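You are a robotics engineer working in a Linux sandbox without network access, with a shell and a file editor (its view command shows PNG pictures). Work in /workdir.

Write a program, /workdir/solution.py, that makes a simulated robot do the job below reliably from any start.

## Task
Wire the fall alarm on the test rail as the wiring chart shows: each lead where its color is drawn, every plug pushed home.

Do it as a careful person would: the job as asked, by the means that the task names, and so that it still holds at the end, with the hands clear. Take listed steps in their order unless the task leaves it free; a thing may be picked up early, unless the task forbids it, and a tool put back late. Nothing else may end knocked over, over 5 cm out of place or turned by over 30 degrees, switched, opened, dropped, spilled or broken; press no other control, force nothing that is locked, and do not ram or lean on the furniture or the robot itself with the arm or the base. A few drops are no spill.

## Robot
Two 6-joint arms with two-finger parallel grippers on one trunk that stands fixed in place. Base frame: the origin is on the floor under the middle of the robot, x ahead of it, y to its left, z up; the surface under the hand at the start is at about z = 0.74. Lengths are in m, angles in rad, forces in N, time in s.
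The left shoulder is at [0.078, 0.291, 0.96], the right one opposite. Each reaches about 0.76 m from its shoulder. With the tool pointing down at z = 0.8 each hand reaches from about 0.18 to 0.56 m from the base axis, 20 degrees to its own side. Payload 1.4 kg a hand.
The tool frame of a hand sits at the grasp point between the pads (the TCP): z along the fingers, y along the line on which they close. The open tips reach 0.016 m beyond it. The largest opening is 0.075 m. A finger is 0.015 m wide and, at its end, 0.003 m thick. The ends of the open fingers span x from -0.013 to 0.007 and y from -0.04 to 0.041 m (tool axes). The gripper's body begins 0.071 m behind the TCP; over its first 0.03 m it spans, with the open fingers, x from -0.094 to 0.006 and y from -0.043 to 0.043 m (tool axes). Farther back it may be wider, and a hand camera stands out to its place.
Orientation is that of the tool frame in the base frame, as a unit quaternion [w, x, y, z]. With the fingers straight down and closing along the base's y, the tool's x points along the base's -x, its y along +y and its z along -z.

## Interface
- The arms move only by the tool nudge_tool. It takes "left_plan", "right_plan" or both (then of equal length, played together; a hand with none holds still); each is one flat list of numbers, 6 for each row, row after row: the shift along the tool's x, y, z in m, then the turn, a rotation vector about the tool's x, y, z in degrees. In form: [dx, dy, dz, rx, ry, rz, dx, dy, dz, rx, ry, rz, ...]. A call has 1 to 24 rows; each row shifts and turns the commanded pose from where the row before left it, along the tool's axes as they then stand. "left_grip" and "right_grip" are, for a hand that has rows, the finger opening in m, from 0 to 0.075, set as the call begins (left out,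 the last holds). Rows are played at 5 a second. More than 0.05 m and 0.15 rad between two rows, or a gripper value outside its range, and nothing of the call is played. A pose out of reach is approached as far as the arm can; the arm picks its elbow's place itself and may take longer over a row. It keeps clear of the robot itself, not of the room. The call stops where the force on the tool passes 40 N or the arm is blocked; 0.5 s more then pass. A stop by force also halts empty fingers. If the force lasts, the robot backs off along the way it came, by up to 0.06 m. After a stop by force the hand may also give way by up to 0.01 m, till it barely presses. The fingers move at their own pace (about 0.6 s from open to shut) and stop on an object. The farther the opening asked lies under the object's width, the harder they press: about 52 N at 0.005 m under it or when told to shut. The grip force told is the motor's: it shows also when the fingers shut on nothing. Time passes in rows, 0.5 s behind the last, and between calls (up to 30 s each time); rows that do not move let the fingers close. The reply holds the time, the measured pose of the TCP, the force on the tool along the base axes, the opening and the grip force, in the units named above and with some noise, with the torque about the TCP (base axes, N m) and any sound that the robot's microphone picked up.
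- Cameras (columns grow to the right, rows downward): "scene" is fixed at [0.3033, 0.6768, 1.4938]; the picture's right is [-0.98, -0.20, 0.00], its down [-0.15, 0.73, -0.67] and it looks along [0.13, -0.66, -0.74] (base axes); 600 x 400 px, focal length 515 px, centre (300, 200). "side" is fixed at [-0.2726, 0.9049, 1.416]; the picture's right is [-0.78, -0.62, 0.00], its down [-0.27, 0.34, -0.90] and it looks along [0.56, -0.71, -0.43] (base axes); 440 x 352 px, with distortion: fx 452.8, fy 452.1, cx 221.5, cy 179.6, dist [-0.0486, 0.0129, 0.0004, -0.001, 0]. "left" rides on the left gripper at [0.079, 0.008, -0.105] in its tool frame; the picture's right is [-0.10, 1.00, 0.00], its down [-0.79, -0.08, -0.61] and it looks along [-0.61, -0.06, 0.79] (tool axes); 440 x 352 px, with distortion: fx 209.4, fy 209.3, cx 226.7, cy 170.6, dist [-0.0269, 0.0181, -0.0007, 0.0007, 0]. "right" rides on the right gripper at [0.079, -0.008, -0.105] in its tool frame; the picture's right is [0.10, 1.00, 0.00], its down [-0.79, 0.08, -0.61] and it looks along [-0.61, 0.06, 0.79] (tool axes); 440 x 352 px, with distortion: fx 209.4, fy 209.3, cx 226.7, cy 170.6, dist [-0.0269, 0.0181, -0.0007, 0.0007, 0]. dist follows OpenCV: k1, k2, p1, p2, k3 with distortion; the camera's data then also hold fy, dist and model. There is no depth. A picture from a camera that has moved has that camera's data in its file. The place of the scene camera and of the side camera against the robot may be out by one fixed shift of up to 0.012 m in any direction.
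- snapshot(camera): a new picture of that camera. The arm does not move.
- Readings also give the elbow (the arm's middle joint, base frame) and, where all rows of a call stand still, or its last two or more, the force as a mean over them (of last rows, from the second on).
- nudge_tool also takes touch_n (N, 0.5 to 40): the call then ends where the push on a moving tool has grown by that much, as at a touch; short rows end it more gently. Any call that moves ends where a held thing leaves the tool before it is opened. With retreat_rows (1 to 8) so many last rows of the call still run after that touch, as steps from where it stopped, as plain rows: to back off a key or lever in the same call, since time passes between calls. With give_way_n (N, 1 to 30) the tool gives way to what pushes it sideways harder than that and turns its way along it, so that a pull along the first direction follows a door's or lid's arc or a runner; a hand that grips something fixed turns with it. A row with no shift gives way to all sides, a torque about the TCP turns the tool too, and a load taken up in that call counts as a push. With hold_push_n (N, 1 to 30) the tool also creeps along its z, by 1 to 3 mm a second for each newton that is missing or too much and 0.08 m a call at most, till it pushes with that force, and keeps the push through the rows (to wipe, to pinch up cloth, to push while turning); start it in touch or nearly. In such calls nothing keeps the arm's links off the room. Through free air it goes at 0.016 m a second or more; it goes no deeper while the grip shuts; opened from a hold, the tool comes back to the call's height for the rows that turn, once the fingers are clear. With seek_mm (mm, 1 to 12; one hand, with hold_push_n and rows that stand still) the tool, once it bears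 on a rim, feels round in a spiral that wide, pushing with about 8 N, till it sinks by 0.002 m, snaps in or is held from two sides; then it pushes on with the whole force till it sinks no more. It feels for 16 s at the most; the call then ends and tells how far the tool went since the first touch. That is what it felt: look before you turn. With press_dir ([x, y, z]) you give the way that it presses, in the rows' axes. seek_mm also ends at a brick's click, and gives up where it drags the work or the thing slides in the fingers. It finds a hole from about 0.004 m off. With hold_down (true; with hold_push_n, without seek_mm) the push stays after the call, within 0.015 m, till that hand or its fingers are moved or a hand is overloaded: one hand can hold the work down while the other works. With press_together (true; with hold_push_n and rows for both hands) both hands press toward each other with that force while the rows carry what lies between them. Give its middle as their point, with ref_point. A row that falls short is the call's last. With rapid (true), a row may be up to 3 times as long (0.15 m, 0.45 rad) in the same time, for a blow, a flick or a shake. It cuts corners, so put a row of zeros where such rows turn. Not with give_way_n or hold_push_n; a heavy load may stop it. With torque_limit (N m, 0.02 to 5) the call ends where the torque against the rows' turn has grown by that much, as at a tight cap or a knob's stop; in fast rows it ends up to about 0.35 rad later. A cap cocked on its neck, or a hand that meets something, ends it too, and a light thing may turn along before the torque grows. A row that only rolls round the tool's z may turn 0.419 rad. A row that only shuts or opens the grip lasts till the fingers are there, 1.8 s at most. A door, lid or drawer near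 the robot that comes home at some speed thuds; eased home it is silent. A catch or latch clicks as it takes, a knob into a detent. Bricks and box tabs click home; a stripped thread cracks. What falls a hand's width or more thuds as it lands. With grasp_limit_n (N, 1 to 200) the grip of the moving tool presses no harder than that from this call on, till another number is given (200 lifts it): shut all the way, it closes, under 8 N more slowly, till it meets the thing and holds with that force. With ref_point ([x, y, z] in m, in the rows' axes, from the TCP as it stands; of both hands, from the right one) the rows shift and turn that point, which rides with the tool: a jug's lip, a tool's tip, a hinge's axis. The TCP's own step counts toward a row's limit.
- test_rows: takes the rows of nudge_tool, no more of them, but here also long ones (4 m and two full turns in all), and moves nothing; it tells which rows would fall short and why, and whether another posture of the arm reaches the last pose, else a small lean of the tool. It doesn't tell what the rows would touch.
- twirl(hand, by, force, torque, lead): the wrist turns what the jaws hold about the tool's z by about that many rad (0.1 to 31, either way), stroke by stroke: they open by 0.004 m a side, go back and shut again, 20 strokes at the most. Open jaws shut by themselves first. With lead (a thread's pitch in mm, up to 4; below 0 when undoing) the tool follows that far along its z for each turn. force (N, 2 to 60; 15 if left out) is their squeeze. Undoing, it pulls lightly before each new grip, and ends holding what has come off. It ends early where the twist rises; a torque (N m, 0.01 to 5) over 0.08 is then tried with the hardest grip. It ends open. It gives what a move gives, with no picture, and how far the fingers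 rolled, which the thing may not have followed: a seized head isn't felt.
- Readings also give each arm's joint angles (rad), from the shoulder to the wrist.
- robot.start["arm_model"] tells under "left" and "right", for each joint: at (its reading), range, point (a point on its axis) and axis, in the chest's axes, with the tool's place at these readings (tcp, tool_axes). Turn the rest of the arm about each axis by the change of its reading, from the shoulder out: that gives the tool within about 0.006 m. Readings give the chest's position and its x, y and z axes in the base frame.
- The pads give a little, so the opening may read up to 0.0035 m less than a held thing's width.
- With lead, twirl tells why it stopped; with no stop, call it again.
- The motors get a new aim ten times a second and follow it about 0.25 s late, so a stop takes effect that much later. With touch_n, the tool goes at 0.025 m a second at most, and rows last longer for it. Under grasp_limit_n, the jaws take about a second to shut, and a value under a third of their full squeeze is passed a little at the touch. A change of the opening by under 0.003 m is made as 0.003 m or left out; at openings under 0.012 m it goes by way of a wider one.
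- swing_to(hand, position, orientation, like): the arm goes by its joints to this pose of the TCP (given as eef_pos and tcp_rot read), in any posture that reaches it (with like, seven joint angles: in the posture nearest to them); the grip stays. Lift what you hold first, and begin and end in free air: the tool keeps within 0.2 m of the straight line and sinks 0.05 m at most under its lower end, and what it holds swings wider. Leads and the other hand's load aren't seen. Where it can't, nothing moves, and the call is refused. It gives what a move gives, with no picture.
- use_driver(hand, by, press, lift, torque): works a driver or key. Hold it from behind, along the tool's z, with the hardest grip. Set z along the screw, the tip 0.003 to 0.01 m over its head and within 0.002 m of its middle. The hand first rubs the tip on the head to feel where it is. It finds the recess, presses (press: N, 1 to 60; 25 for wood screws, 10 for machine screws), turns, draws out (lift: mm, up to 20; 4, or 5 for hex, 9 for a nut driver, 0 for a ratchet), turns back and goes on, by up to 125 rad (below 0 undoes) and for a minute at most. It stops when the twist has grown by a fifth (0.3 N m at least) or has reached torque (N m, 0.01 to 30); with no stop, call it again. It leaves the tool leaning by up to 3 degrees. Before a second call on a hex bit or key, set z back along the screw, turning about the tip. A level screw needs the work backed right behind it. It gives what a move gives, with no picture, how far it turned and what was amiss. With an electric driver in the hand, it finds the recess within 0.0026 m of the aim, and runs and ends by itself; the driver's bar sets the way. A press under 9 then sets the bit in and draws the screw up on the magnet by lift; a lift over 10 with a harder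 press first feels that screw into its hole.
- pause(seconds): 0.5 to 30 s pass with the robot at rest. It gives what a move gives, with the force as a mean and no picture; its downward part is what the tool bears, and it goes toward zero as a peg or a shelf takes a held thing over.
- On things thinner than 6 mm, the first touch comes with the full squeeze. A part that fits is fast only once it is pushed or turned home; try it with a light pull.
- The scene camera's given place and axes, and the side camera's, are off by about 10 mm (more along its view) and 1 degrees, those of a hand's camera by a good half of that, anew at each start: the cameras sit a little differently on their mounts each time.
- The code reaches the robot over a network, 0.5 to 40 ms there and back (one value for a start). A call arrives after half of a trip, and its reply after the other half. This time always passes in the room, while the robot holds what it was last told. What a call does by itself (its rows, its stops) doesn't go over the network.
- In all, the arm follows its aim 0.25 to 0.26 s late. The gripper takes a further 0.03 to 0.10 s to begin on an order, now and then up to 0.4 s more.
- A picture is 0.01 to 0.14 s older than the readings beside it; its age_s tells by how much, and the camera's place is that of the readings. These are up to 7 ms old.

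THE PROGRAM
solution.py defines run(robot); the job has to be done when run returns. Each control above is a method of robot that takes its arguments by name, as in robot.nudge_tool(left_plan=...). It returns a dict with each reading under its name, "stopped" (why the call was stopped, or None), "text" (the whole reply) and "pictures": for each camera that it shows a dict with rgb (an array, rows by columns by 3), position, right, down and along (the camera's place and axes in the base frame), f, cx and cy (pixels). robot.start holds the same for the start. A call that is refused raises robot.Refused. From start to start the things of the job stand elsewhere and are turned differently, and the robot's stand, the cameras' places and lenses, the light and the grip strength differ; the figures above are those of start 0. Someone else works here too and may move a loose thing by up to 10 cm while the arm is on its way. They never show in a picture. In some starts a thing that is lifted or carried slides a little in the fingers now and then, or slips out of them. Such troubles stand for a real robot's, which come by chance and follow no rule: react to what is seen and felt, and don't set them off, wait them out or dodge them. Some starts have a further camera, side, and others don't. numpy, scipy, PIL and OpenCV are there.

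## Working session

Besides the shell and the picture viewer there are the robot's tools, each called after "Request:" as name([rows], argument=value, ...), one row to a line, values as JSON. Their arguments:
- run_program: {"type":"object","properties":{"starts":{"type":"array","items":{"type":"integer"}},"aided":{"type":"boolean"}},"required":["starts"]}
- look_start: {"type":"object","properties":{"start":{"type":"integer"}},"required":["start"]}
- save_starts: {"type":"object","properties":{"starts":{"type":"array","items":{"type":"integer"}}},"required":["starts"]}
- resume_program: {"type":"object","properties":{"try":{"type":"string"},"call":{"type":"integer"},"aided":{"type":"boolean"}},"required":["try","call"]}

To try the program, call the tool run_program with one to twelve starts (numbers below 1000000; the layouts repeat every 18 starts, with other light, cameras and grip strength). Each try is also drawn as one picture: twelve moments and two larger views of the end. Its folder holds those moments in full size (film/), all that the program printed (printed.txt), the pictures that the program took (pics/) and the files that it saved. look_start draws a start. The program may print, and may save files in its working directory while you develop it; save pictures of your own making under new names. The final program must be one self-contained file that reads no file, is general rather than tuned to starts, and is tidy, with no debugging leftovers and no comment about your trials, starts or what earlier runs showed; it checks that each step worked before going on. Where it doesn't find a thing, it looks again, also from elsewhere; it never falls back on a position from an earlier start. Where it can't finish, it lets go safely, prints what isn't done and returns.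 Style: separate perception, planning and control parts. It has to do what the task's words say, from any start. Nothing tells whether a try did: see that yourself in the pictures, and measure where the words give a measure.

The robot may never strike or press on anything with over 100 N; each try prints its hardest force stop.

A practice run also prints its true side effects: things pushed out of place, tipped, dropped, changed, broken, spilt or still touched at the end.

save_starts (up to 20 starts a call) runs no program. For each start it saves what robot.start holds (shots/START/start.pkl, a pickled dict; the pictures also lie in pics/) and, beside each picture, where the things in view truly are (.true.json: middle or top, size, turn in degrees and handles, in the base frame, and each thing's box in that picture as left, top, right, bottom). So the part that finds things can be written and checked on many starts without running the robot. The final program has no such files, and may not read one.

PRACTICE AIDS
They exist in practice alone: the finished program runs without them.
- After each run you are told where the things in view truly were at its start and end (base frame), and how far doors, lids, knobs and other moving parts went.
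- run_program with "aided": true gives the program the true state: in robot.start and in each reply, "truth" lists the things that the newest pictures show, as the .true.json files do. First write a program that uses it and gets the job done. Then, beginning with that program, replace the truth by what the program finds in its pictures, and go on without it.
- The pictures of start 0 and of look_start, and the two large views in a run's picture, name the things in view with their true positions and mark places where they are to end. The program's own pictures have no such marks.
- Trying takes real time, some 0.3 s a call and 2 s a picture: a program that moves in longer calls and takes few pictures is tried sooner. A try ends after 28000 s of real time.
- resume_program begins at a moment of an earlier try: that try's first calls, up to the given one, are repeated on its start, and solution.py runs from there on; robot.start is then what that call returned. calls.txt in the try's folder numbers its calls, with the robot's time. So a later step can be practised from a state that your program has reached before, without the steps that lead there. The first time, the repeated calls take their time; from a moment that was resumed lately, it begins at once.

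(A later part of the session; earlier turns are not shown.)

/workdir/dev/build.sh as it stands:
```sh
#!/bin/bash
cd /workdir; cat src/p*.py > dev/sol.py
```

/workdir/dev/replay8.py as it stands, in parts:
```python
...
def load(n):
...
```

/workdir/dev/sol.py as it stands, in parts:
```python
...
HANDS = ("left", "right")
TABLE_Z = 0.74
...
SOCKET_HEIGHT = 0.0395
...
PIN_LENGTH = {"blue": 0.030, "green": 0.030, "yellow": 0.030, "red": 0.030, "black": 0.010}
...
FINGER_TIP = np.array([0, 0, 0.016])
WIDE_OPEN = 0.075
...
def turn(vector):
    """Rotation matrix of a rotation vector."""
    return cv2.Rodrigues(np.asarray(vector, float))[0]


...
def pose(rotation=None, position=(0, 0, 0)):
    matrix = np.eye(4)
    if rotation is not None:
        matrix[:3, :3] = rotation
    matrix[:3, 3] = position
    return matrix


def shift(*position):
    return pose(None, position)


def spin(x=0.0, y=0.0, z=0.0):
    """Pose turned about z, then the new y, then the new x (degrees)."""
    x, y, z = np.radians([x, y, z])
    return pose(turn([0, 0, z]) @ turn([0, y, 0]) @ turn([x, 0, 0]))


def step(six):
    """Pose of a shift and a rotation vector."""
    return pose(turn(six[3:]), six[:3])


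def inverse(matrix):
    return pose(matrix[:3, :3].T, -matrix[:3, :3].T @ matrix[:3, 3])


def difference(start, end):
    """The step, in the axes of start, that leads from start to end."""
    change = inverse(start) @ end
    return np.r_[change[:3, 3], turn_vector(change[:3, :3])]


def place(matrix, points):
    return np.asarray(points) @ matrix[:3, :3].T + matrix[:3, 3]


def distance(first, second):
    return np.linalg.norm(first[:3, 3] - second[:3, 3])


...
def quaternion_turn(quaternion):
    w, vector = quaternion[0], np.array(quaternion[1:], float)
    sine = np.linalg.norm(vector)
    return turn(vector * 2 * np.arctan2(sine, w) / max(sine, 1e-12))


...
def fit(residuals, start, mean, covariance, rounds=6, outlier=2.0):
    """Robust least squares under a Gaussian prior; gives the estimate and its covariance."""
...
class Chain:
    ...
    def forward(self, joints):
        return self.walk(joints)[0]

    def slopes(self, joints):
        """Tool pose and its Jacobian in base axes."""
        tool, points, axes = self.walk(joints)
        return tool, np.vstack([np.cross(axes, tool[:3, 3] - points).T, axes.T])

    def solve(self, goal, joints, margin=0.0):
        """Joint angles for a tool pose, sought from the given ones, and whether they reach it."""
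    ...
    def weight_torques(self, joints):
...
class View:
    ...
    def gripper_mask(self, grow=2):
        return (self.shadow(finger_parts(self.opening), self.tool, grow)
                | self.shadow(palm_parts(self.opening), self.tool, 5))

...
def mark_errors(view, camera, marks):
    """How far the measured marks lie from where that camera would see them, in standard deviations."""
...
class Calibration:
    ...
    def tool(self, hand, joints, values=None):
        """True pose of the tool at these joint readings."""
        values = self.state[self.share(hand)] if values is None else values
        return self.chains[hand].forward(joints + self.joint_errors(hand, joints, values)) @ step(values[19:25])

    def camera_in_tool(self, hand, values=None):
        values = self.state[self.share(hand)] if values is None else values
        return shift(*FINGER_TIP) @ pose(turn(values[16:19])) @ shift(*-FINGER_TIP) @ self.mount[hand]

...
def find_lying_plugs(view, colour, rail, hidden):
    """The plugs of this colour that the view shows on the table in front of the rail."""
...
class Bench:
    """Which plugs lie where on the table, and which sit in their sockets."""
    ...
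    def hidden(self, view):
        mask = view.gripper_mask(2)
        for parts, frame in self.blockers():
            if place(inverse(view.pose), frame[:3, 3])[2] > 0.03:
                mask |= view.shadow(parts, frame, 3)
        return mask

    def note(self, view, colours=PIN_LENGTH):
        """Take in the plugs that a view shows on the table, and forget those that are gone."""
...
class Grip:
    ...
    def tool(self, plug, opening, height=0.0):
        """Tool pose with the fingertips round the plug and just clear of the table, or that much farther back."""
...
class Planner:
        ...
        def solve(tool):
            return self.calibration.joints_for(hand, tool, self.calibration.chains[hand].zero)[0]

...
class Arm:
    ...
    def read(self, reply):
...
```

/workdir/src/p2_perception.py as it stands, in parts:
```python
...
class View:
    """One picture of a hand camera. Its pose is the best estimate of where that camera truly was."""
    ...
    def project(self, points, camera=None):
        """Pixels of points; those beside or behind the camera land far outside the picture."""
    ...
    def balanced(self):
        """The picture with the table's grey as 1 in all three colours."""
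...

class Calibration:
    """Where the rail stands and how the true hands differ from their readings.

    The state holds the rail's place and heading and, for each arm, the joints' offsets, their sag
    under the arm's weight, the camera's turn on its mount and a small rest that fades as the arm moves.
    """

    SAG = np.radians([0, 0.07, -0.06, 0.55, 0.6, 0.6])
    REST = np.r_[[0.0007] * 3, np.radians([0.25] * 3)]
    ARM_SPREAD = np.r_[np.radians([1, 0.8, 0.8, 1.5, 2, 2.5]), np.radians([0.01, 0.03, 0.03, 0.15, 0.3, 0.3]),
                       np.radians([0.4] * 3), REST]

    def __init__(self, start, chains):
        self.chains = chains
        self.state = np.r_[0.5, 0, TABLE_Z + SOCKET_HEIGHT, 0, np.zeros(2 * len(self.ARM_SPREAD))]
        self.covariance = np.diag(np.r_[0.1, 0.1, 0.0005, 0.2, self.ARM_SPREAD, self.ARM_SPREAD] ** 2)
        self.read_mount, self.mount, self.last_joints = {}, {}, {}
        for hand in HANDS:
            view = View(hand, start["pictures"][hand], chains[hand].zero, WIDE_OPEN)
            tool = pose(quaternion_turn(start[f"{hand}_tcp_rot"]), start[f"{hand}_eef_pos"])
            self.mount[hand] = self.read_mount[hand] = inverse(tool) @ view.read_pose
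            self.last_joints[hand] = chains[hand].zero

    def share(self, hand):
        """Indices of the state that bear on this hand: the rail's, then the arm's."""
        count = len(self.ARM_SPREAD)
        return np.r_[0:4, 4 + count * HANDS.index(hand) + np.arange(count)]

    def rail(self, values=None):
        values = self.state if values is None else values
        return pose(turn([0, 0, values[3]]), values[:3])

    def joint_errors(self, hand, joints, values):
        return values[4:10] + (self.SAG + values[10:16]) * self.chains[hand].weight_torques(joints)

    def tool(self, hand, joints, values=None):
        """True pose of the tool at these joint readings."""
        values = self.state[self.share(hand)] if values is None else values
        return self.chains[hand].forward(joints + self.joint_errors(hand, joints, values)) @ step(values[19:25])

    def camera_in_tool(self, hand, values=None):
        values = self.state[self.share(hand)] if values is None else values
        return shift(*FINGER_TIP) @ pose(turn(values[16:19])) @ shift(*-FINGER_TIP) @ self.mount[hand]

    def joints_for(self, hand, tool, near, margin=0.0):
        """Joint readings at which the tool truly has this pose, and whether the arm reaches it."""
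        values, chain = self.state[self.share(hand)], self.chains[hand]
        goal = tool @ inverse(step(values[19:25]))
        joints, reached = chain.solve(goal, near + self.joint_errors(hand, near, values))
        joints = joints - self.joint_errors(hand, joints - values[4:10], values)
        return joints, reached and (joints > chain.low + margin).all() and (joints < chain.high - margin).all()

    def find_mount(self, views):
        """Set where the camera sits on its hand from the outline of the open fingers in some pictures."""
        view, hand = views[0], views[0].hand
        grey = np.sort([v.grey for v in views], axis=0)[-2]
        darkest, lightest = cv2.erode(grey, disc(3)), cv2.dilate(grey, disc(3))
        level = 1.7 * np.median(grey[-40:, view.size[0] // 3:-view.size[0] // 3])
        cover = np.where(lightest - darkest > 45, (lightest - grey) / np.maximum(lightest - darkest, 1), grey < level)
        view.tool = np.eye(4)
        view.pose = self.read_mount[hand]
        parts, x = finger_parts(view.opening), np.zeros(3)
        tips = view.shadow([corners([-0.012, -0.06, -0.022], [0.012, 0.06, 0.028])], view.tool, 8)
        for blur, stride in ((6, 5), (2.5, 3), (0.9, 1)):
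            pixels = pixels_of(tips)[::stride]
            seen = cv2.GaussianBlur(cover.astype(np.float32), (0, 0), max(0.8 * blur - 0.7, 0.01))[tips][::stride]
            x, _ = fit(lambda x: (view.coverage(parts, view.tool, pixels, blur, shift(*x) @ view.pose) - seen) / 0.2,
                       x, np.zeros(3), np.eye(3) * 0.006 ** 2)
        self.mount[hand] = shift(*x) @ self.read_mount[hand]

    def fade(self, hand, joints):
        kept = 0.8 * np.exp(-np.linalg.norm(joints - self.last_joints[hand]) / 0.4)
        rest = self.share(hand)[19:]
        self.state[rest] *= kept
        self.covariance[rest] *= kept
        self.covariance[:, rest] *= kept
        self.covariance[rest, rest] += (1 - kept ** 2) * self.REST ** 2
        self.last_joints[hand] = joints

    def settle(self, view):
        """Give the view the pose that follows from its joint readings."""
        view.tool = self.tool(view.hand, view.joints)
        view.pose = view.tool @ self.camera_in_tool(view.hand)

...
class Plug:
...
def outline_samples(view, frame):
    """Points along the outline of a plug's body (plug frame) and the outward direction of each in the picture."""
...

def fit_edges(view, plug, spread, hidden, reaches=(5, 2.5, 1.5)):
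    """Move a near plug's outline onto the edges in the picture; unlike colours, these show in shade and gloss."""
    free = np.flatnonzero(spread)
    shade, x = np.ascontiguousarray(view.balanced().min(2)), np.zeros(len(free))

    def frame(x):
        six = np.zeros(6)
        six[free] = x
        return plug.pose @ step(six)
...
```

View /workdir/v/m.png

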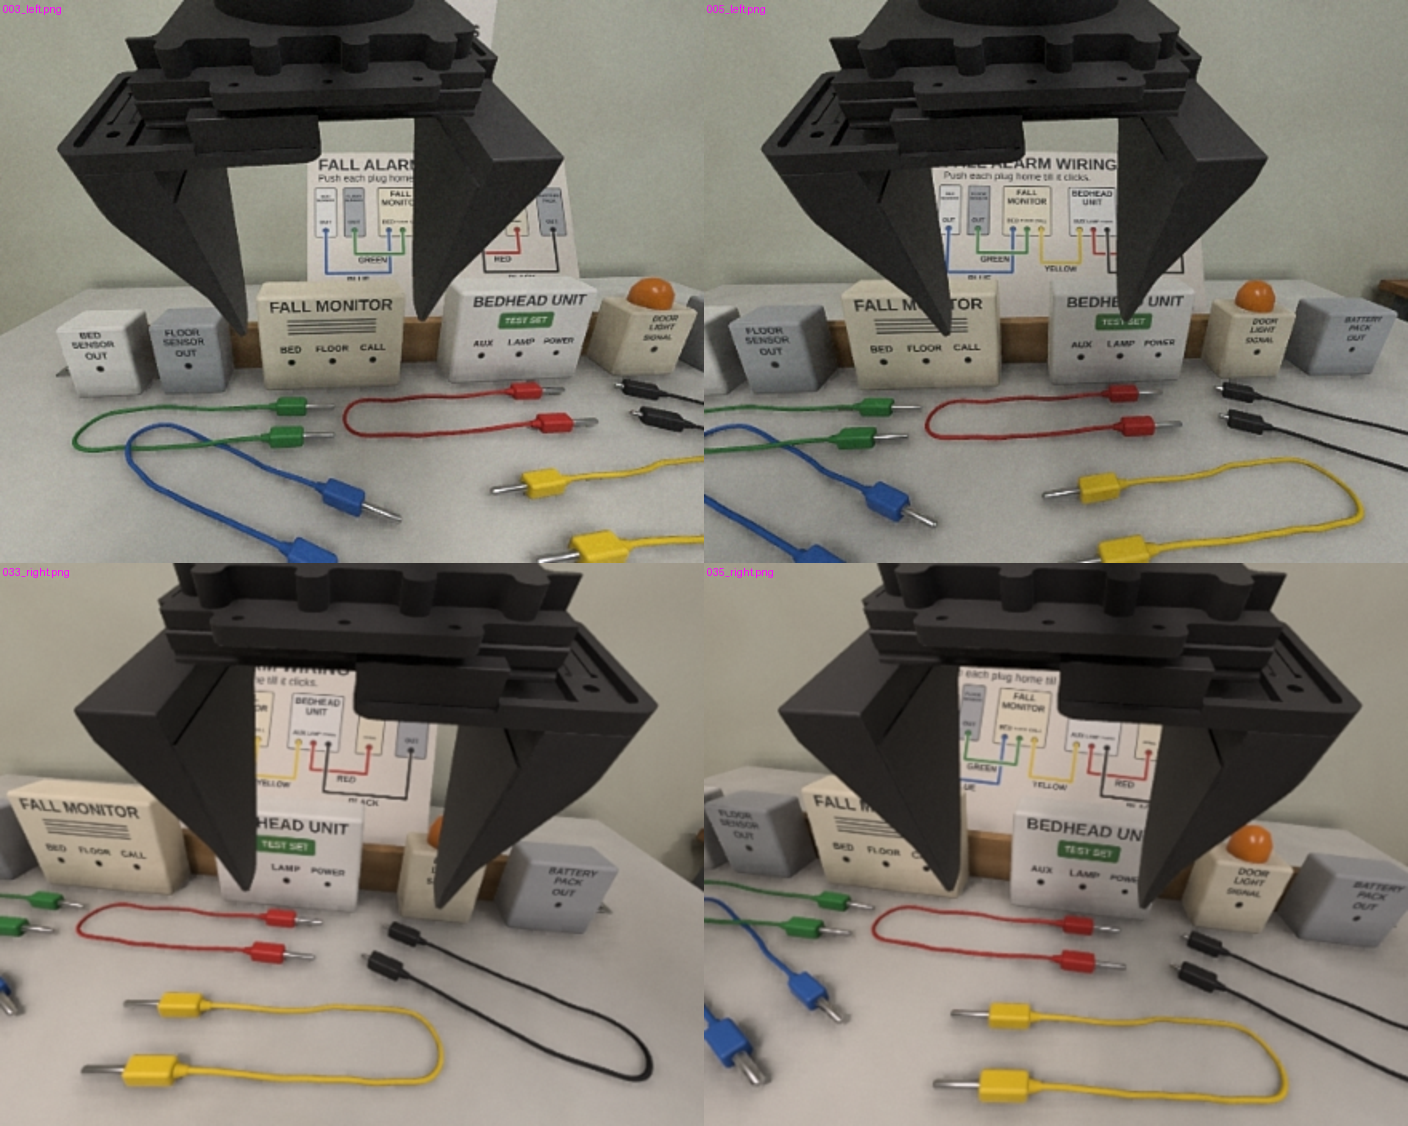

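```bash
cd /workdir; cat > /tmp/t4.py <<'E'
import sys,time; sys.path.insert(0,'/workdir/dev')
from sol import *
import pickle,json
np.set_printoptions(suppress=True,linewidth=220,precision=2)
D=pickle.load(open('/tmp/v8.pkl','rb'))
S=np.r_[[1e3]*3,[57.3]*3]
OUT=[]
for n,(cal,V,st) in enumerate(D):
    T=st['truth']['things'] if isinstance(st['truth'],dict) else st['truth']
    T=[(t['name'].split()[0],shift(*t['centre'])@spin(z=t['yaw']+90)@shift(-.001 if 'black' in t['name'] else -.011,0,0)) for t in T if t['name'].endswith('plug')]
    A=[];B=[];free={}
    for h in HANDS:
      for k,(v,q) in enumerate(V[h]):
        if len(v.marks)<6: continue
        C0=inverse(cal.rail())@v.pose
        x,c=fit(lambda x: mark_errors(v,step(x)@C0,v.marks),np.zeros(6),np.zeros(6),np.diag(np.r_[[.05]*3,[.1,.01,.1]]**2),rounds=15,outlier=200)
        v.pose=cal.rail()@step(x)@C0; v.tool=v.pose@inverse(cal.camera_in_tool(h))
        if k in (0,1):
            for col in PIN_LENGTH:
                for p in find_lying_plugs(v,col,cal.rail(),v.gripper_mask()):
                    c=[P for cc,P in T if cc==col]
                    if not c or p.range>0.36: continue
                    P=min(c,key=lambda P:distance(P,p.pose))
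                    if distance(P,p.pose)<0.035: A.append(place(inverse(cal.rail()),p.pose[:3,3])); B.append(P[:3,3])
    A=np.array(A);B=np.array(B)
    r=lambda x:(place(pose(turn([0,0,x[2]]),[x[0],x[1],0]),A)-B)[:,:2].ravel()/0.002
    x,_=fit(r,cal.state[[0,1,3]],cal.state[[0,1,3]],np.eye(3),rounds=20)
    print(n,'true rail',(x[:2]*1e3).round(),'%.1f'%np.degrees(x[2]),'est',(cal.state[:2]*1e3).round(),'%.1f'%np.degrees(cal.state[3]),len(A),'med res %.1f'%(np.median(np.abs(r(x)))*2))
    OUT.append(x)
    for h in HANDS:
        views=[v for v,q in V[h] if len(v.marks)>=6]
        rail=np.r_[x[0],x[1],TABLE_Z+SOCKET_HEIGHT,x[2]]
        def res(y):
            val=np.r_[rail,y[:15],np.zeros(6)]; o=[]
            for v in views:
                C=inverse(cal.rail(val))@shift(*y[15:18])@cal.tool(h,v.joints,val)@cal.camera_in_tool(h,val)
                o.append(difference(inverse(cal.rail())@v.pose@shift(0,0,.13),C@shift(0,0,.13))/np.r_[[.0007]*3,[.005]*3])
            return np.concatenate(o)
        for tr in (1e-5,0.01):
            sp=np.r_[np.radians([3]*6),cal.ARM_SPREAD[6:15],[tr]*3]
            y,c=fit(res,np.zeros(18),np.zeros(18),np.diag(sp**2),rounds=10,outlier=5)
            print('   ',h[0],np.degrees(y[:6]),np.degrees(y[7:11]),np.degrees(y[12:15]),y[15:]*1e3,'rms %.2f'%np.sqrt(np.mean(res(y)**2)))
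pickle.dump(OUT,open('/tmp/rails.pkl','wb'))
E
python3 /tmp/t4.py
```

```text
0 true rail [535.  25.] -0.1 est [535.  21.] -0.3 13 med res 0.4
    l [-0.29 -1.01  0.76 -0.45 -0.31  1.08] [-0.   -0.    0.   -0.01] [ 0.24 -0.79 -0.4 ] [-0.  0. -0.] rms 2.23
    l [-0.   -0.68  0.22 -0.16 -0.43  1.62] [-0.02  0.   -0.01 -0.08] [ 0.   -0.78 -0.12] [-0.41  3.23 -1.05] rms 2.06
    r [ 0.54 -0.59  0.38 -0.51  1.06 -2.19] [-0.02  0.01  0.05 -0.18] [ 0.38 -0.35 -0.67] [0. 0. 0.] rms 1.07
    r [ 0.31 -0.64  0.64 -0.59  1.16 -2.86] [-0.02  0.02 -0.02 -0.03] [ 0.15 -0.45 -0.22] [0.26 2.73 1.35] rms 0.96
1 true rail [535. -25.] -0.1 est [538.  -6.] 2.3 18 med res 0.3
    l [-0.8   1.8  -1.75  2.19 -0.3  -1.07] [-0.07  0.04 -0.11 -0.72] [ 0.32 -0.24 -0.1 ] [ 0.  0. -0.] rms 2.36
    l [ 0.25 -0.46  0.41  2.24 -0.23  0.02] [ 0.    0.01 -0.09 -0.13] [-0.03 -0.46 -0.  ] [11.48  3.01 -0.44] rms 1.50
    r [ 0.56 -4.26  3.35 -2.99  0.07  4.53] [ 0.1  -0.02  0.02  0.47] [ 0.1  -0.27  0.11] [-0. -0.  0.] rms 2.98
    r [-0.05 -0.53  0.41 -3.55 -0.01  3.88] [-0.01  0.02  0.03  0.11] [0.   0.01 0.15] [-14.05  -3.11   3.18] rms 1.05
2 true rail [485.  24.] 0.1 est [486.  22.] -0.3 11 med res 0.2
    l [-0.46 -1.05  0.45 -0.38 -0.95  2.16] [0.03 0.03 0.18 0.24] [-0.42 -0.33 -0.31] [-0.  0.  0.] rms 1.41
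    l [-0.7  -0.48 -0.13 -0.36 -1.06  1.97] [0.01 0.03 0.18 0.04] [-0.43 -0.28 -0.26] [-2.93 -0.21 -0.25] rms 1.30
    r [-0.21 -0.83  0.73 -0.32  0.43  0.71] [-0.01 -0.01  0.14  0.1 ] [-0.03 -0.43  0.12] [ 0. -0.  0.] rms 1.28
    r [ 0.05 -0.52  1.13 -0.84  0.38  1.09] [-0.02 -0.    0.13  0.09] [ 0.09 -0.55 -0.01] [ 1.08 -1.77  3.05] rms 1.18
3 true rail [535. -25.] 0.0 est [538. -34.] -1.0 16 med res 0.2
    l [ 1.02 -2.21  1.39 -1.54  0.47 -2.69] [ 0.05 -0.01 -0.01  0.45] [-0.2   0.04 -0.17] [-0.  0.  0.] rms 2.23
    l [ 0.28 -0.32 -0.48 -1.53  0.22 -3.33] [-0.02  0.01 -0.01  0.01] [-0.11  0.26 -0.11] [-9.22 -0.63 -0.41] rms 1.62
    r [ 0.72  0.25 -0.26  0.31  2.68  1.68] [-0.06  0.01  0.   -0.14] [ 0.23  0.19 -0.27] [0. 0. 0.] rms 0.96
    r [ 0.74 -0.19  0.31  0.24  2.78  1.44] [-0.04  0.01 -0.01  0.02] [0.09 0.08 0.02] [2.3  1.51 1.01] rms 0.83
4 true rail [535.  25.] 0.0 est [524.  18.] -0.7 18 med res 0.5
    l [-0.9   0.79 -0.87  1.34 -1.12 -1.23] [-0.06  0.04 -0.04 -0.36] [ 0.37 -0.65 -0.31] [ 0.  0. -0.] rms 1.66
    l [-0.22 -0.59  0.46  1.43 -1.04 -0.36] [-0.02  0.02  0.02  0.01] [ 0.16 -0.87 -0.09] [ 7.53  2.19 -0.02] rms 1.17
    r [-0.62  2.52 -2.31  3.    2.24  1.95] [-0.12  0.03 -0.14 -0.47] [-0.2  -0.57 -0.18] [ 0.  0. -0.] rms 3.13
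    r [ 0.41 -0.58  1.11  2.53  2.32  2.96] [-0.03  0.01 -0.01  0.  ] [-0.   -0.88 -0.21] [15.39  0.95  1.47] rms 1.09
5 true rail [485.  74.] -0.0 est [476.  78.] 0.9 17 med res 0.2
    l [-1.93  1.9  -1.62  2.25 -2.44 -0.3 ] [-0.08  0.04  0.09 -0.69] [ 0.21 -0.34 -0.34] [ 0.  0. -0.] rms 2.58
    l [-0.6  -0.74 -0.08  3.46 -2.33  1.23] [-0.01  0.01  0.02  0.03] [-0.18 -0.56 -0.08] [12.41  3.65 -4.25] rms 1.33
    r [-0.18 -0.21 -0.12  0.31  0.86  0.06] [-0.02  0.04 -0.07 -0.34] [ 0.44 -0.7  -0.43] [0. 0. 0.] rms 1.32
    r [-0.02 -0.95  1.02 -0.09  0.99 -0.24] [ 0.01  0.04 -0.09  0.06] [ 0.36 -0.81  0.02] [4.22 1.61 2.26] rms 0.97
6 true rail [485. -75.] -0.0 est [475. -75.] -0.2 16 med res 0.2
    l [-0.34  1.54 -1.5   1.68  0.28 -1.53] [-0.05  0.04  0.03 -0.44] [-0.26  0.17  0.45] [ 0. -0. -0.] rms 2.05
    l [ 0.14 -0.39  0.43  1.6   0.46 -1.49] [0.02 0.02 0.04 0.13] [-0.23  0.03  0.04] [ 8.54 -1.83  0.56] rms 1.24
    r [-1.15  1.65 -1.27  2.01 -0.75 -3.15] [-0.07  0.03 -0.04 -0.47] [-0.23  0.01 -0.04] [ 0.  0. -0.] rms 2.05
    r [-0.27 -0.43  0.5   2.36 -0.61 -2.28] [-0.01  0.01 -0.02 -0.06] [-0.02 -0.16 -0.07] [10.11 -0.58 -0.94] rms 0.96
7 true rail [485. -75.] 0.0 est [480. -76.] -0.3 14 med res 0.3
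    l [-0.35 -0.07 -0.    0.14 -0.81 -2.72] [-0.02  0.01  0.   -0.27] [0.37 0.26 0.55] [ 0. -0.  0.] rms 1.29
    l [-0.21 -0.78  0.78  0.05 -0.7  -2.85] [ 0.01  0.01 -0.01  0.04] [0.43 0.18 0.28] [ 3.31 -1.08  0.67] rms 1.13
    r [-1.26  0.67 -0.45  0.94 -1.52 -1.73] [-0.05  0.03 -0.03 -0.34] [ 0.1  -0.13 -0.07] [ 0.  0. -0.] rms 1.36
    r [-0.7  -0.56  0.58  1.22 -1.37 -1.22] [-0.01  0.01 -0.01  0.02] [ 0.17 -0.28 -0.04] [ 6.32 -0.6  -0.45] rms 0.84
8 true rail [535.  25.] 0.0 est [544.  -3.] -3.5 18 med res 0.3
    l [ 1.93 -6.25  5.4  -5.76  1.76  2.91] [ 0.13 -0.04 -0.08  0.56] [-0.3  -1.2   0.33] [-0.  0.  0.] rms 4.89
    l [ 0.01 -0.76  0.49 -6.39  1.54  0.65] [-0.01  0.02 -0.06  0.08] [ 0.14 -0.61 -0.11] [-25.73  -2.53   3.1 ] rms 1.25
    r [-1.25  1.56 -1.26  1.75 -0.77 -1.12] [-0.08  0.04 -0.05 -0.54] [0.27 0.03 0.21] [ 0.  0. -0.] rms 1.94
    r [-0.59 -0.47  0.56  1.88 -0.7  -0.41] [-0.01  0.03  0.01  0.01] [ 0.44 -0.27  0.15] [ 9.92 -0.71 -0.26] rms 1.01
```

```bash
cd /workdir; cat > /tmp/t5.py <<'E'
import sys,time; sys.path.insert(0,'/workdir/dev')
from sol import *
import pickle,json
np.set_printoptions(suppress=True,linewidth=220,precision=2)
D=pickle.load(open('/tmp/v8.pkl','rb')); RL=pickle.load(open('/tmp/rails.pkl','rb'))
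tot={}
for n,(cal,V,st) in enumerate(D):
    x=RL[n]
    for h in HANDS:
        views=[]
        for k,(v,q) in enumerate(V[h]):
            if len(v.marks)<6: continue
            C0=inverse(cal.rail())@v.pose
            y,c=fit(lambda x: mark_errors(v,step(x)@C0,v.marks),np.zeros(6),np.zeros(6),np.diag(np.r_[[.05]*3,[.1,.01,.1]]**2),rounds=15,outlier=200)
            views.append((v,step(y)@C0))
        rail=np.r_[x[0],x[1],TABLE_Z+SOCKET_HEIGHT,x[2]]; ch=cal.chains[h]
        o=''
        for mode in 'world j1 tool alpha'.split():
            def res(y):
                val=np.r_[rail,y[:15],np.zeros(6)]; o=[]
                for v,Ct in views:
                    T=cal.tool(h,v.joints,val)
                    if mode=='world': T=shift(*y[15:18])@T
                    if mode=='j1': T=shift(*(turn(ch.axes[0]*v.joints[0])@y[15:18]))@T
                    if mode=='tool': T=T@shift(*y[15:18])
                    if mode=='alpha': T=shift(*(-ch.slopes(v.joints)[1][:3,3:]@(y[3:6]*y[15:18]*50)))@T
                    C=inverse(cal.rail(val))@T@cal.camera_in_tool(h,val)
                    o.append(difference(Ct@shift(0,0,.13),C@shift(0,0,.13))/np.r_[[.0007]*3,[.005]*3])
                return np.concatenate(o)
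            sp=np.r_[np.radians([3]*6),cal.ARM_SPREAD[6:15],[.02]*3]
            y,c=fit(res,np.full(18,1e-3),np.zeros(18),np.diag(sp**2),rounds=10,outlier=5)
            r=np.sqrt(np.mean(res(y)**2)); tot.setdefault(mode,[]).append((r,y)); o+=' %s %.2f %s'%(mode,r,(y[15:]*1e3).round())
        print(n,h[0],o)
for m in tot: print(m,np.mean([r for r,y in tot[m]]))
Y=np.array([y for r,y in tot['world']])*np.r_[[57.3]*15,[1e3]*3]
print(Y.mean(0));print(Y.std(0)); print(np.corrcoef(Y[:,[0,1,2,3,4,5,15,16,17]].T))
print(np.polyfit(Y[:,3],Y[:,15],1),np.polyfit(Y[:,4],Y[:,0],1))
E
python3 /tmp/t5.py
```

```text
0 l  world 2.06 [-0.  3. -1.] j1 2.25 [-1.  2. -0.] tool 1.69 [ 3.  3. -2.] alpha 2.07 [-10.  11.  27.]
0 r  world 0.96 [0. 3. 1.] j1 1.01 [3. 1. 2.] tool 0.96 [-1.  2. -0.] alpha 0.92 [-13.  11.  17.]
1 l  world 1.50 [12.  3. -0.] j1 2.30 [ 7. -4. -3.] tool 1.94 [-4.  0.  4.] alpha 2.36 [  7.  -8. -10.]
1 r  world 1.05 [-14.  -3.   3.] j1 2.80 [-12.  -3.   4.] tool 1.79 [ 6. -1. -6.] alpha 3.05 [ 5. -5. -7.]
2 l  world 1.30 [-3. -0. -0.] j1 1.40 [-3.  1.  0.] tool 1.21 [ 2.  1. -2.] alpha 1.39 [ 2. -3.  9.]
2 r  world 1.18 [ 1. -2.  3.] j1 1.22 [ 1. -0.  2.] tool 1.18 [-1. -1. -2.] alpha 1.27 [-13.  -4.   7.]
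3 l  world 1.62 [-9. -1. -0.] j1 2.13 [-8.  5.  2.] tool 1.86 [ 2.  1. -4.] alpha 2.17 [  2.  -4. -14.]
3 r  world 0.83 [2. 2. 1.] j1 0.86 [ 5. -1.  1.] tool 0.87 [-2.  2. -0.] alpha 0.91 [ 10.  -4. -21.]
4 l  world 1.17 [ 8.  2. -0.] j1 1.52 [ 8. -2. -1.] tool 1.60 [-3.  1.  2.] alpha 1.60 [ 13.  -2. -24.]
4 r  world 1.09 [15.  1.  2.] j1 2.97 [16.  1. -0.] tool 2.12 [-5.  2.  4.] alpha 3.08 [ 5. -2. -6.]
5 l  world 1.33 [12.  4. -4.] j1 2.32 [10. -5. -6.] tool 2.23 [-4.  0.  5.] alpha 2.58 [ -1.   0. -12.]
5 r  world 0.97 [4. 2. 2.] j1 1.15 [6. 3. 2.] tool 1.19 [-2.  1.  0.] alpha 1.26 [11. 17. 26.]
6 l  world 1.24 [ 9. -2.  1.] j1 1.91 [ 7. -4.  0.] tool 1.77 [-2. -1.  2.] alpha 1.93 [ 4. 34. 15.]
6 r  world 0.96 [10. -1. -1.] j1 1.93 [ 8.  2. -2.] tool 1.11 [-8. -1.  5.] alpha 2.06 [ 5. 13.  0.]
7 l  world 1.13 [ 3. -1.  1.] j1 1.29 [ 1. -0.  0.] tool 1.21 [-1. -1.  0.] alpha 1.25 [12. -3. 11.]
7 r  world 0.84 [ 6. -1. -0.] j1 1.27 [ 6.  2. -1.] tool 0.97 [-5. -1.  3.] alpha 1.36 [1. 2. 5.]
8 l  world 1.25 [-26.  -3.   3.] j1 4.45 [-21.  10.   5.] tool 2.94 [11. -2. -8.] alpha 5.22 [  7.  -7. -51.]
8 r  world 1.01 [10. -1. -0.] j1 1.74 [10.  4. -1.] tool 1.62 [-4. -1.  3.] alpha 1.91 [ 11. -15. -18.]
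world 1.1948817258088147
j1 1.918701592977833
tool 1.569156725922918
alpha 2.0210666352819957
[-0.06 -0.56  0.47  0.19  0.08 -0.01  0.   -0.01  0.01  0.    0.02  0.    0.06 -0.36 -0.04  2.26  0.32  0.48]
[ 0.39  0.18  0.41  2.3   1.27  2.    0.    0.01  0.01  0.06  0.06  0.    0.22  0.36  0.13 10.02  2.05  1.79]
[[ 1.    0.32  0.17 -0.18  0.84  0.03 -0.11  0.13  0.43]
 [ 0.32  1.   -0.38  0.11  0.2  -0.02  0.04 -0.21 -0.06]
 [ 0.17 -0.38  1.    0.07  0.37  0.09  0.28 -0.12  0.57]
 [-0.18  0.11  0.07  1.   -0.35 -0.14  0.98  0.54 -0.67]
 [ 0.84  0.2   0.37 -0.35  1.    0.16 -0.24 -0.11  0.67]
 [ 0.03 -0.02  0.09 -0.14  0.16  1.   -0.12  0.    0.21]
 [-0.11  0.04  0.28  0.98 -0.24 -0.12  1.    0.51 -0.52]
 [ 0.13 -0.21 -0.12  0.54 -0.11  0.    0.51  1.   -0.56]
 [ 0.43 -0.06  0.57 -0.67  0.67  0.21 -0.52 -0.56  1.  ]]
[4.26 1.44] [ 0.26 -0.08]
```

```bash
cd /workdir; python3 - <<'E'
s=open('/workdir/src/p2_perception.py').read()
a=s.index('class Calibration:'); b=s.index('    def find_mount(')
s=s[:a]+'''class Calibration:
    """Where the rail stands and how the true hands differ from their readings.

    The state holds the rail's place and heading and, for each arm, the joints' offsets, their sag under
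    the arm's weight, the camera's turn on its mount, the shift of the arm's foot, and a small rest that
    fades as the arm moves.
    """

    OFFSETS, SAG, MOUNT, FOOT, REST = slice(4, 10), slice(10, 16), slice(16, 19), slice(19, 22), slice(22, 28)
    ARM_MEAN = np.r_[np.radians([0, -0.5, 0.4, 0, 0, 0, 0, 0.07, -0.06, 0.55, 0.6, 0.6, 0, -0.3, 0]), np.zeros(9)]
    REST_SPREAD = np.r_[[0.0007] * 3, np.radians([0.25] * 3)]
    ARM_SPREAD = np.r_[np.radians([0.5, 0.35, 0.5, 2.6, 1.6, 2.3, 0.01, 0.02, 0.02, 0.1, 0.15, 0.15, 0.3, 0.4, 0.3]),
                       0.003, 0.0025, 0.0025, REST_SPREAD]
    WRIST_LEVER = 0.244     # the readings put the fingertips nearly right, however far the wrist's pitch is off

    def __init__(self, start, chains):
        self.chains = chains
        self.state = np.r_[0.5, 0, TABLE_Z + SOCKET_HEIGHT, 0, self.ARM_MEAN, self.ARM_MEAN]
        root = np.diag(np.r_[0.1, 0.1, 0.0005, 0.07, self.ARM_SPREAD, self.ARM_SPREAD])
        self.read_mount, self.mount, self.last_joints = {}, {}, {}
        for hand in HANDS:
            share = self.share(hand)
            root[share[self.FOOT][0]] += self.WRIST_LEVER * root[share[self.OFFSETS][3]]
            view = View(hand, start["pictures"][hand], chains[hand].zero, WIDE_OPEN)
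            tool = pose(quaternion_turn(start[f"{hand}_tcp_rot"]), start[f"{hand}_eef_pos"])
            self.mount[hand] = self.read_mount[hand] = inverse(tool) @ view.read_pose
            self.last_joints[hand] = chains[hand].zero
        self.covariance = root @ root.T

    def share(self, hand):
        """Indices of the state that bear on this hand: the rail's, then the arm's."""
        count = len(self.ARM_SPREAD)
        return np.r_[0:4, 4 + count * HANDS.index(hand) + np.arange(count)]

    def rail(self, values=None):
        values = self.state if values is None else values
        return pose(turn([0, 0, values[3]]), values[:3])

    def joint_errors(self, hand, joints, values):
        return values[self.OFFSETS] + values[self.SAG] * self.chains[hand].weight_torques(joints)

    def tool(self, hand, joints, values=None):
        """True pose of the tool at these joint readings."""
        values = self.state[self.share(hand)] if values is None else values
        reached = self.chains[hand].forward(joints + self.joint_errors(hand, joints, values))
        return shift(*values[self.FOOT]) @ reached @ step(values[self.REST])

    def camera_in_tool(self, hand, values=None):
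        values = self.state[self.share(hand)] if values is None else values
        return shift(*FINGER_TIP) @ pose(turn(values[self.MOUNT])) @ shift(*-FINGER_TIP) @ self.mount[hand]

    def joints_for(self, hand, tool, near, margin=0.0):
        """Joint readings at which the tool truly has this pose, and whether the arm reaches it."""
        values, chain = self.state[self.share(hand)], self.chains[hand]
        goal = shift(*-values[self.FOOT]) @ tool @ inverse(step(values[self.REST]))
        joints, reached = chain.solve(goal, near + self.joint_errors(hand, near, values))
        joints = joints - self.joint_errors(hand, joints - values[self.OFFSETS], values)
        inside = np.clip(joints, chain.low + margin, chain.high - margin)
        return inside, reached and np.array_equal(inside, joints)

'''+s[b:]
s=s.replace("rest = self.share(hand)[19:]","rest = self.share(hand)[self.REST]").replace("* self.REST ** 2","* self.REST_SPREAD ** 2")
a=s.index('def fit_edges(')
s=s[:a]+'''def find_edges(view, frame, hidden, reach):
    """Along a plug's outline: its points, their outward directions, the nearest edges, and how many points show."""
    points, normals = outline_samples(view, frame)
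    offsets = np.arange(-reach - 1, reach + 1.01, 0.125)
    lines = (view.project(place(frame, points))[:, None] + normals[:, None] * offsets[:, None]).astype(np.float32)
    profiles = cv2.remap(view.balanced().min(2), lines[..., 0], lines[..., 1], cv2.INTER_CUBIC)
    covered = cv2.remap(hidden.astype(np.uint8), lines[..., 0], lines[..., 1], cv2.INTER_NEAREST) > 0
    covered |= ~view.inside(lines)
    rises = (profiles[:, 16:] - profiles[:, :-16]) * ~(covered[:, 16:] | covered[:, :-16])
    best = (rises * np.exp(-0.3 * (offsets[8:-8] / reach) ** 2)).argmax(1)
    rows, middle = np.arange(len(points)), len(offsets) // 2
    shown = ~covered[:, middle - 8:middle + 9].any(1)
    found = shown & (rises[rows, best] > 0.1) & (best > 0) & (best < rises.shape[1] - 1)
    return points[found], normals[found], lines[rows, best + 8][found], shown.sum()


def fit_edges(views, plug, spread, reaches=(5, 2.5, 1.5)):
    """Move a near plug's outline onto the edges in the pictures; unlike colours, these show in shade and gloss."""
    free = np.flatnonzero(spread)
    masks, x = [view.gripper_mask(0) for view in views], np.zeros(len(free))

    def frame(x):
        six = np.zeros(6)
        six[free] = x
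        return plug.pose @ step(six)

    for reach in reaches:
        outlines = [find_edges(view, frame(x), hidden, reach) for view, hidden in zip(views, masks)]
        if len(outlines[-1][0]) < 8:
            return Plug(plug.colour, plug.pose, 9.0)

        def errors(x):
            return np.concatenate([((view.project(place(frame(x), points)) - edges) * normals).sum(1)
                                   for view, (points, normals, edges, _) in zip(views, outlines)])

        x, _ = fit(lambda x: errors(x) / 0.5, x, np.zeros(len(free)), np.diag(np.asarray(spread)[free] ** 2),
                   outlier=0.5 * reach)
    misfit = 1 - (np.abs(errors(x)) < 0.8).sum() / sum(outline[3] for outline in outlines)
    return Plug(plug.colour, frame(x), misfit, distance(frame(x), views[-1].pose))
'''
open('/workdir/src/p2_perception.py','w').write(s)
E
./dev/build.sh; python3 dev/replay8.py; cat > /tmp/t6.py <<'E'
import sys,time; sys.path.insert(0,'/workdir/dev')
from sol import *
import pickle
np.set_printoptions(suppress=True,linewidth=220,precision=2)
D=pickle.load(open('/tmp/v8.pkl','rb')); RL=pickle.load(open('/tmp/rails.pkl','rb'))
for n,(cal,V,st) in enumerate(D):
    b=Bench(cal)
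    for h in HANDS:
        for v,q in V[h][:5]: cal.settle(v); b.note(v)
    print(n,(cal.state[[0,1,3]]-RL[n])*[1e3,1e3,57.3],len(b.lying),[len(v.marks) for h in HANDS for v,q in V[h]])
E
python3 /tmp/t6.py
```

```text
0 [-3.21 -4.23 -0.2 ] 11 [25, 18, 4, 4, 19, 0, 6, 9, 4, 13, 20, 12, 20, 23, 7, 0, 15, 10, 7, 5, 6, 18, 20, 12]
1 [-2.59  1.27  0.04] 10 [18, 26, 4, 0, 17, 10, 8, 7, 11, 17, 25, 11, 27, 23, 8, 0, 16, 12, 6, 7, 5, 16, 21, 17]
2 [-2.51 -1.84 -0.32] 10 [25, 21, 15, 10, 18, 12, 7, 10, 5, 15, 19, 16, 21, 20, 12, 6, 15, 8, 8, 5, 5, 17, 20, 7]
3 [-0.7  -2.5  -0.27] 11 [21, 17, 0, 0, 18, 7, 8, 5, 6, 16, 21, 10, 25, 21, 11, 3, 13, 13, 5, 13, 4, 14, 20, 12]
4 [-2.96 -3.82 -0.29] 10 [28, 19, 4, 5, 15, 12, 7, 9, 3, 14, 20, 15, 17, 24, 7, 0, 14, 9, 8, 5, 6, 14, 20, 5]
5 [-1.43 -5.05 -0.37] 10 [23, 18, 0, 10, 18, 12, 6, 13, 7, 13, 21, 15, 16, 24, 10, 6, 12, 7, 7, 6, 6, 10, 18, 6]
6 [-2.19  2.33  0.13] 11 [20, 24, 12, 9, 17, 8, 9, 11, 6, 13, 22, 16, 18, 20, 3, 0, 16, 12, 4, 13, 5, 14, 19, 12]
7 [-2.11  2.83  0.28] 11 [21, 27, 8, 6, 15, 7, 9, 6, 7, 10, 21, 9, 22, 20, 0, 5, 18, 12, 3, 15, 5, 14, 21, 13]
8 [-2.52  2.75  0.15] 10 [30, 25, 11, 6, 20, 13, 7, 9, 3, 14, 20, 14, 18, 22, 0, 0, 15, 11, 7, 7, 5, 13, 20, 0]
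```

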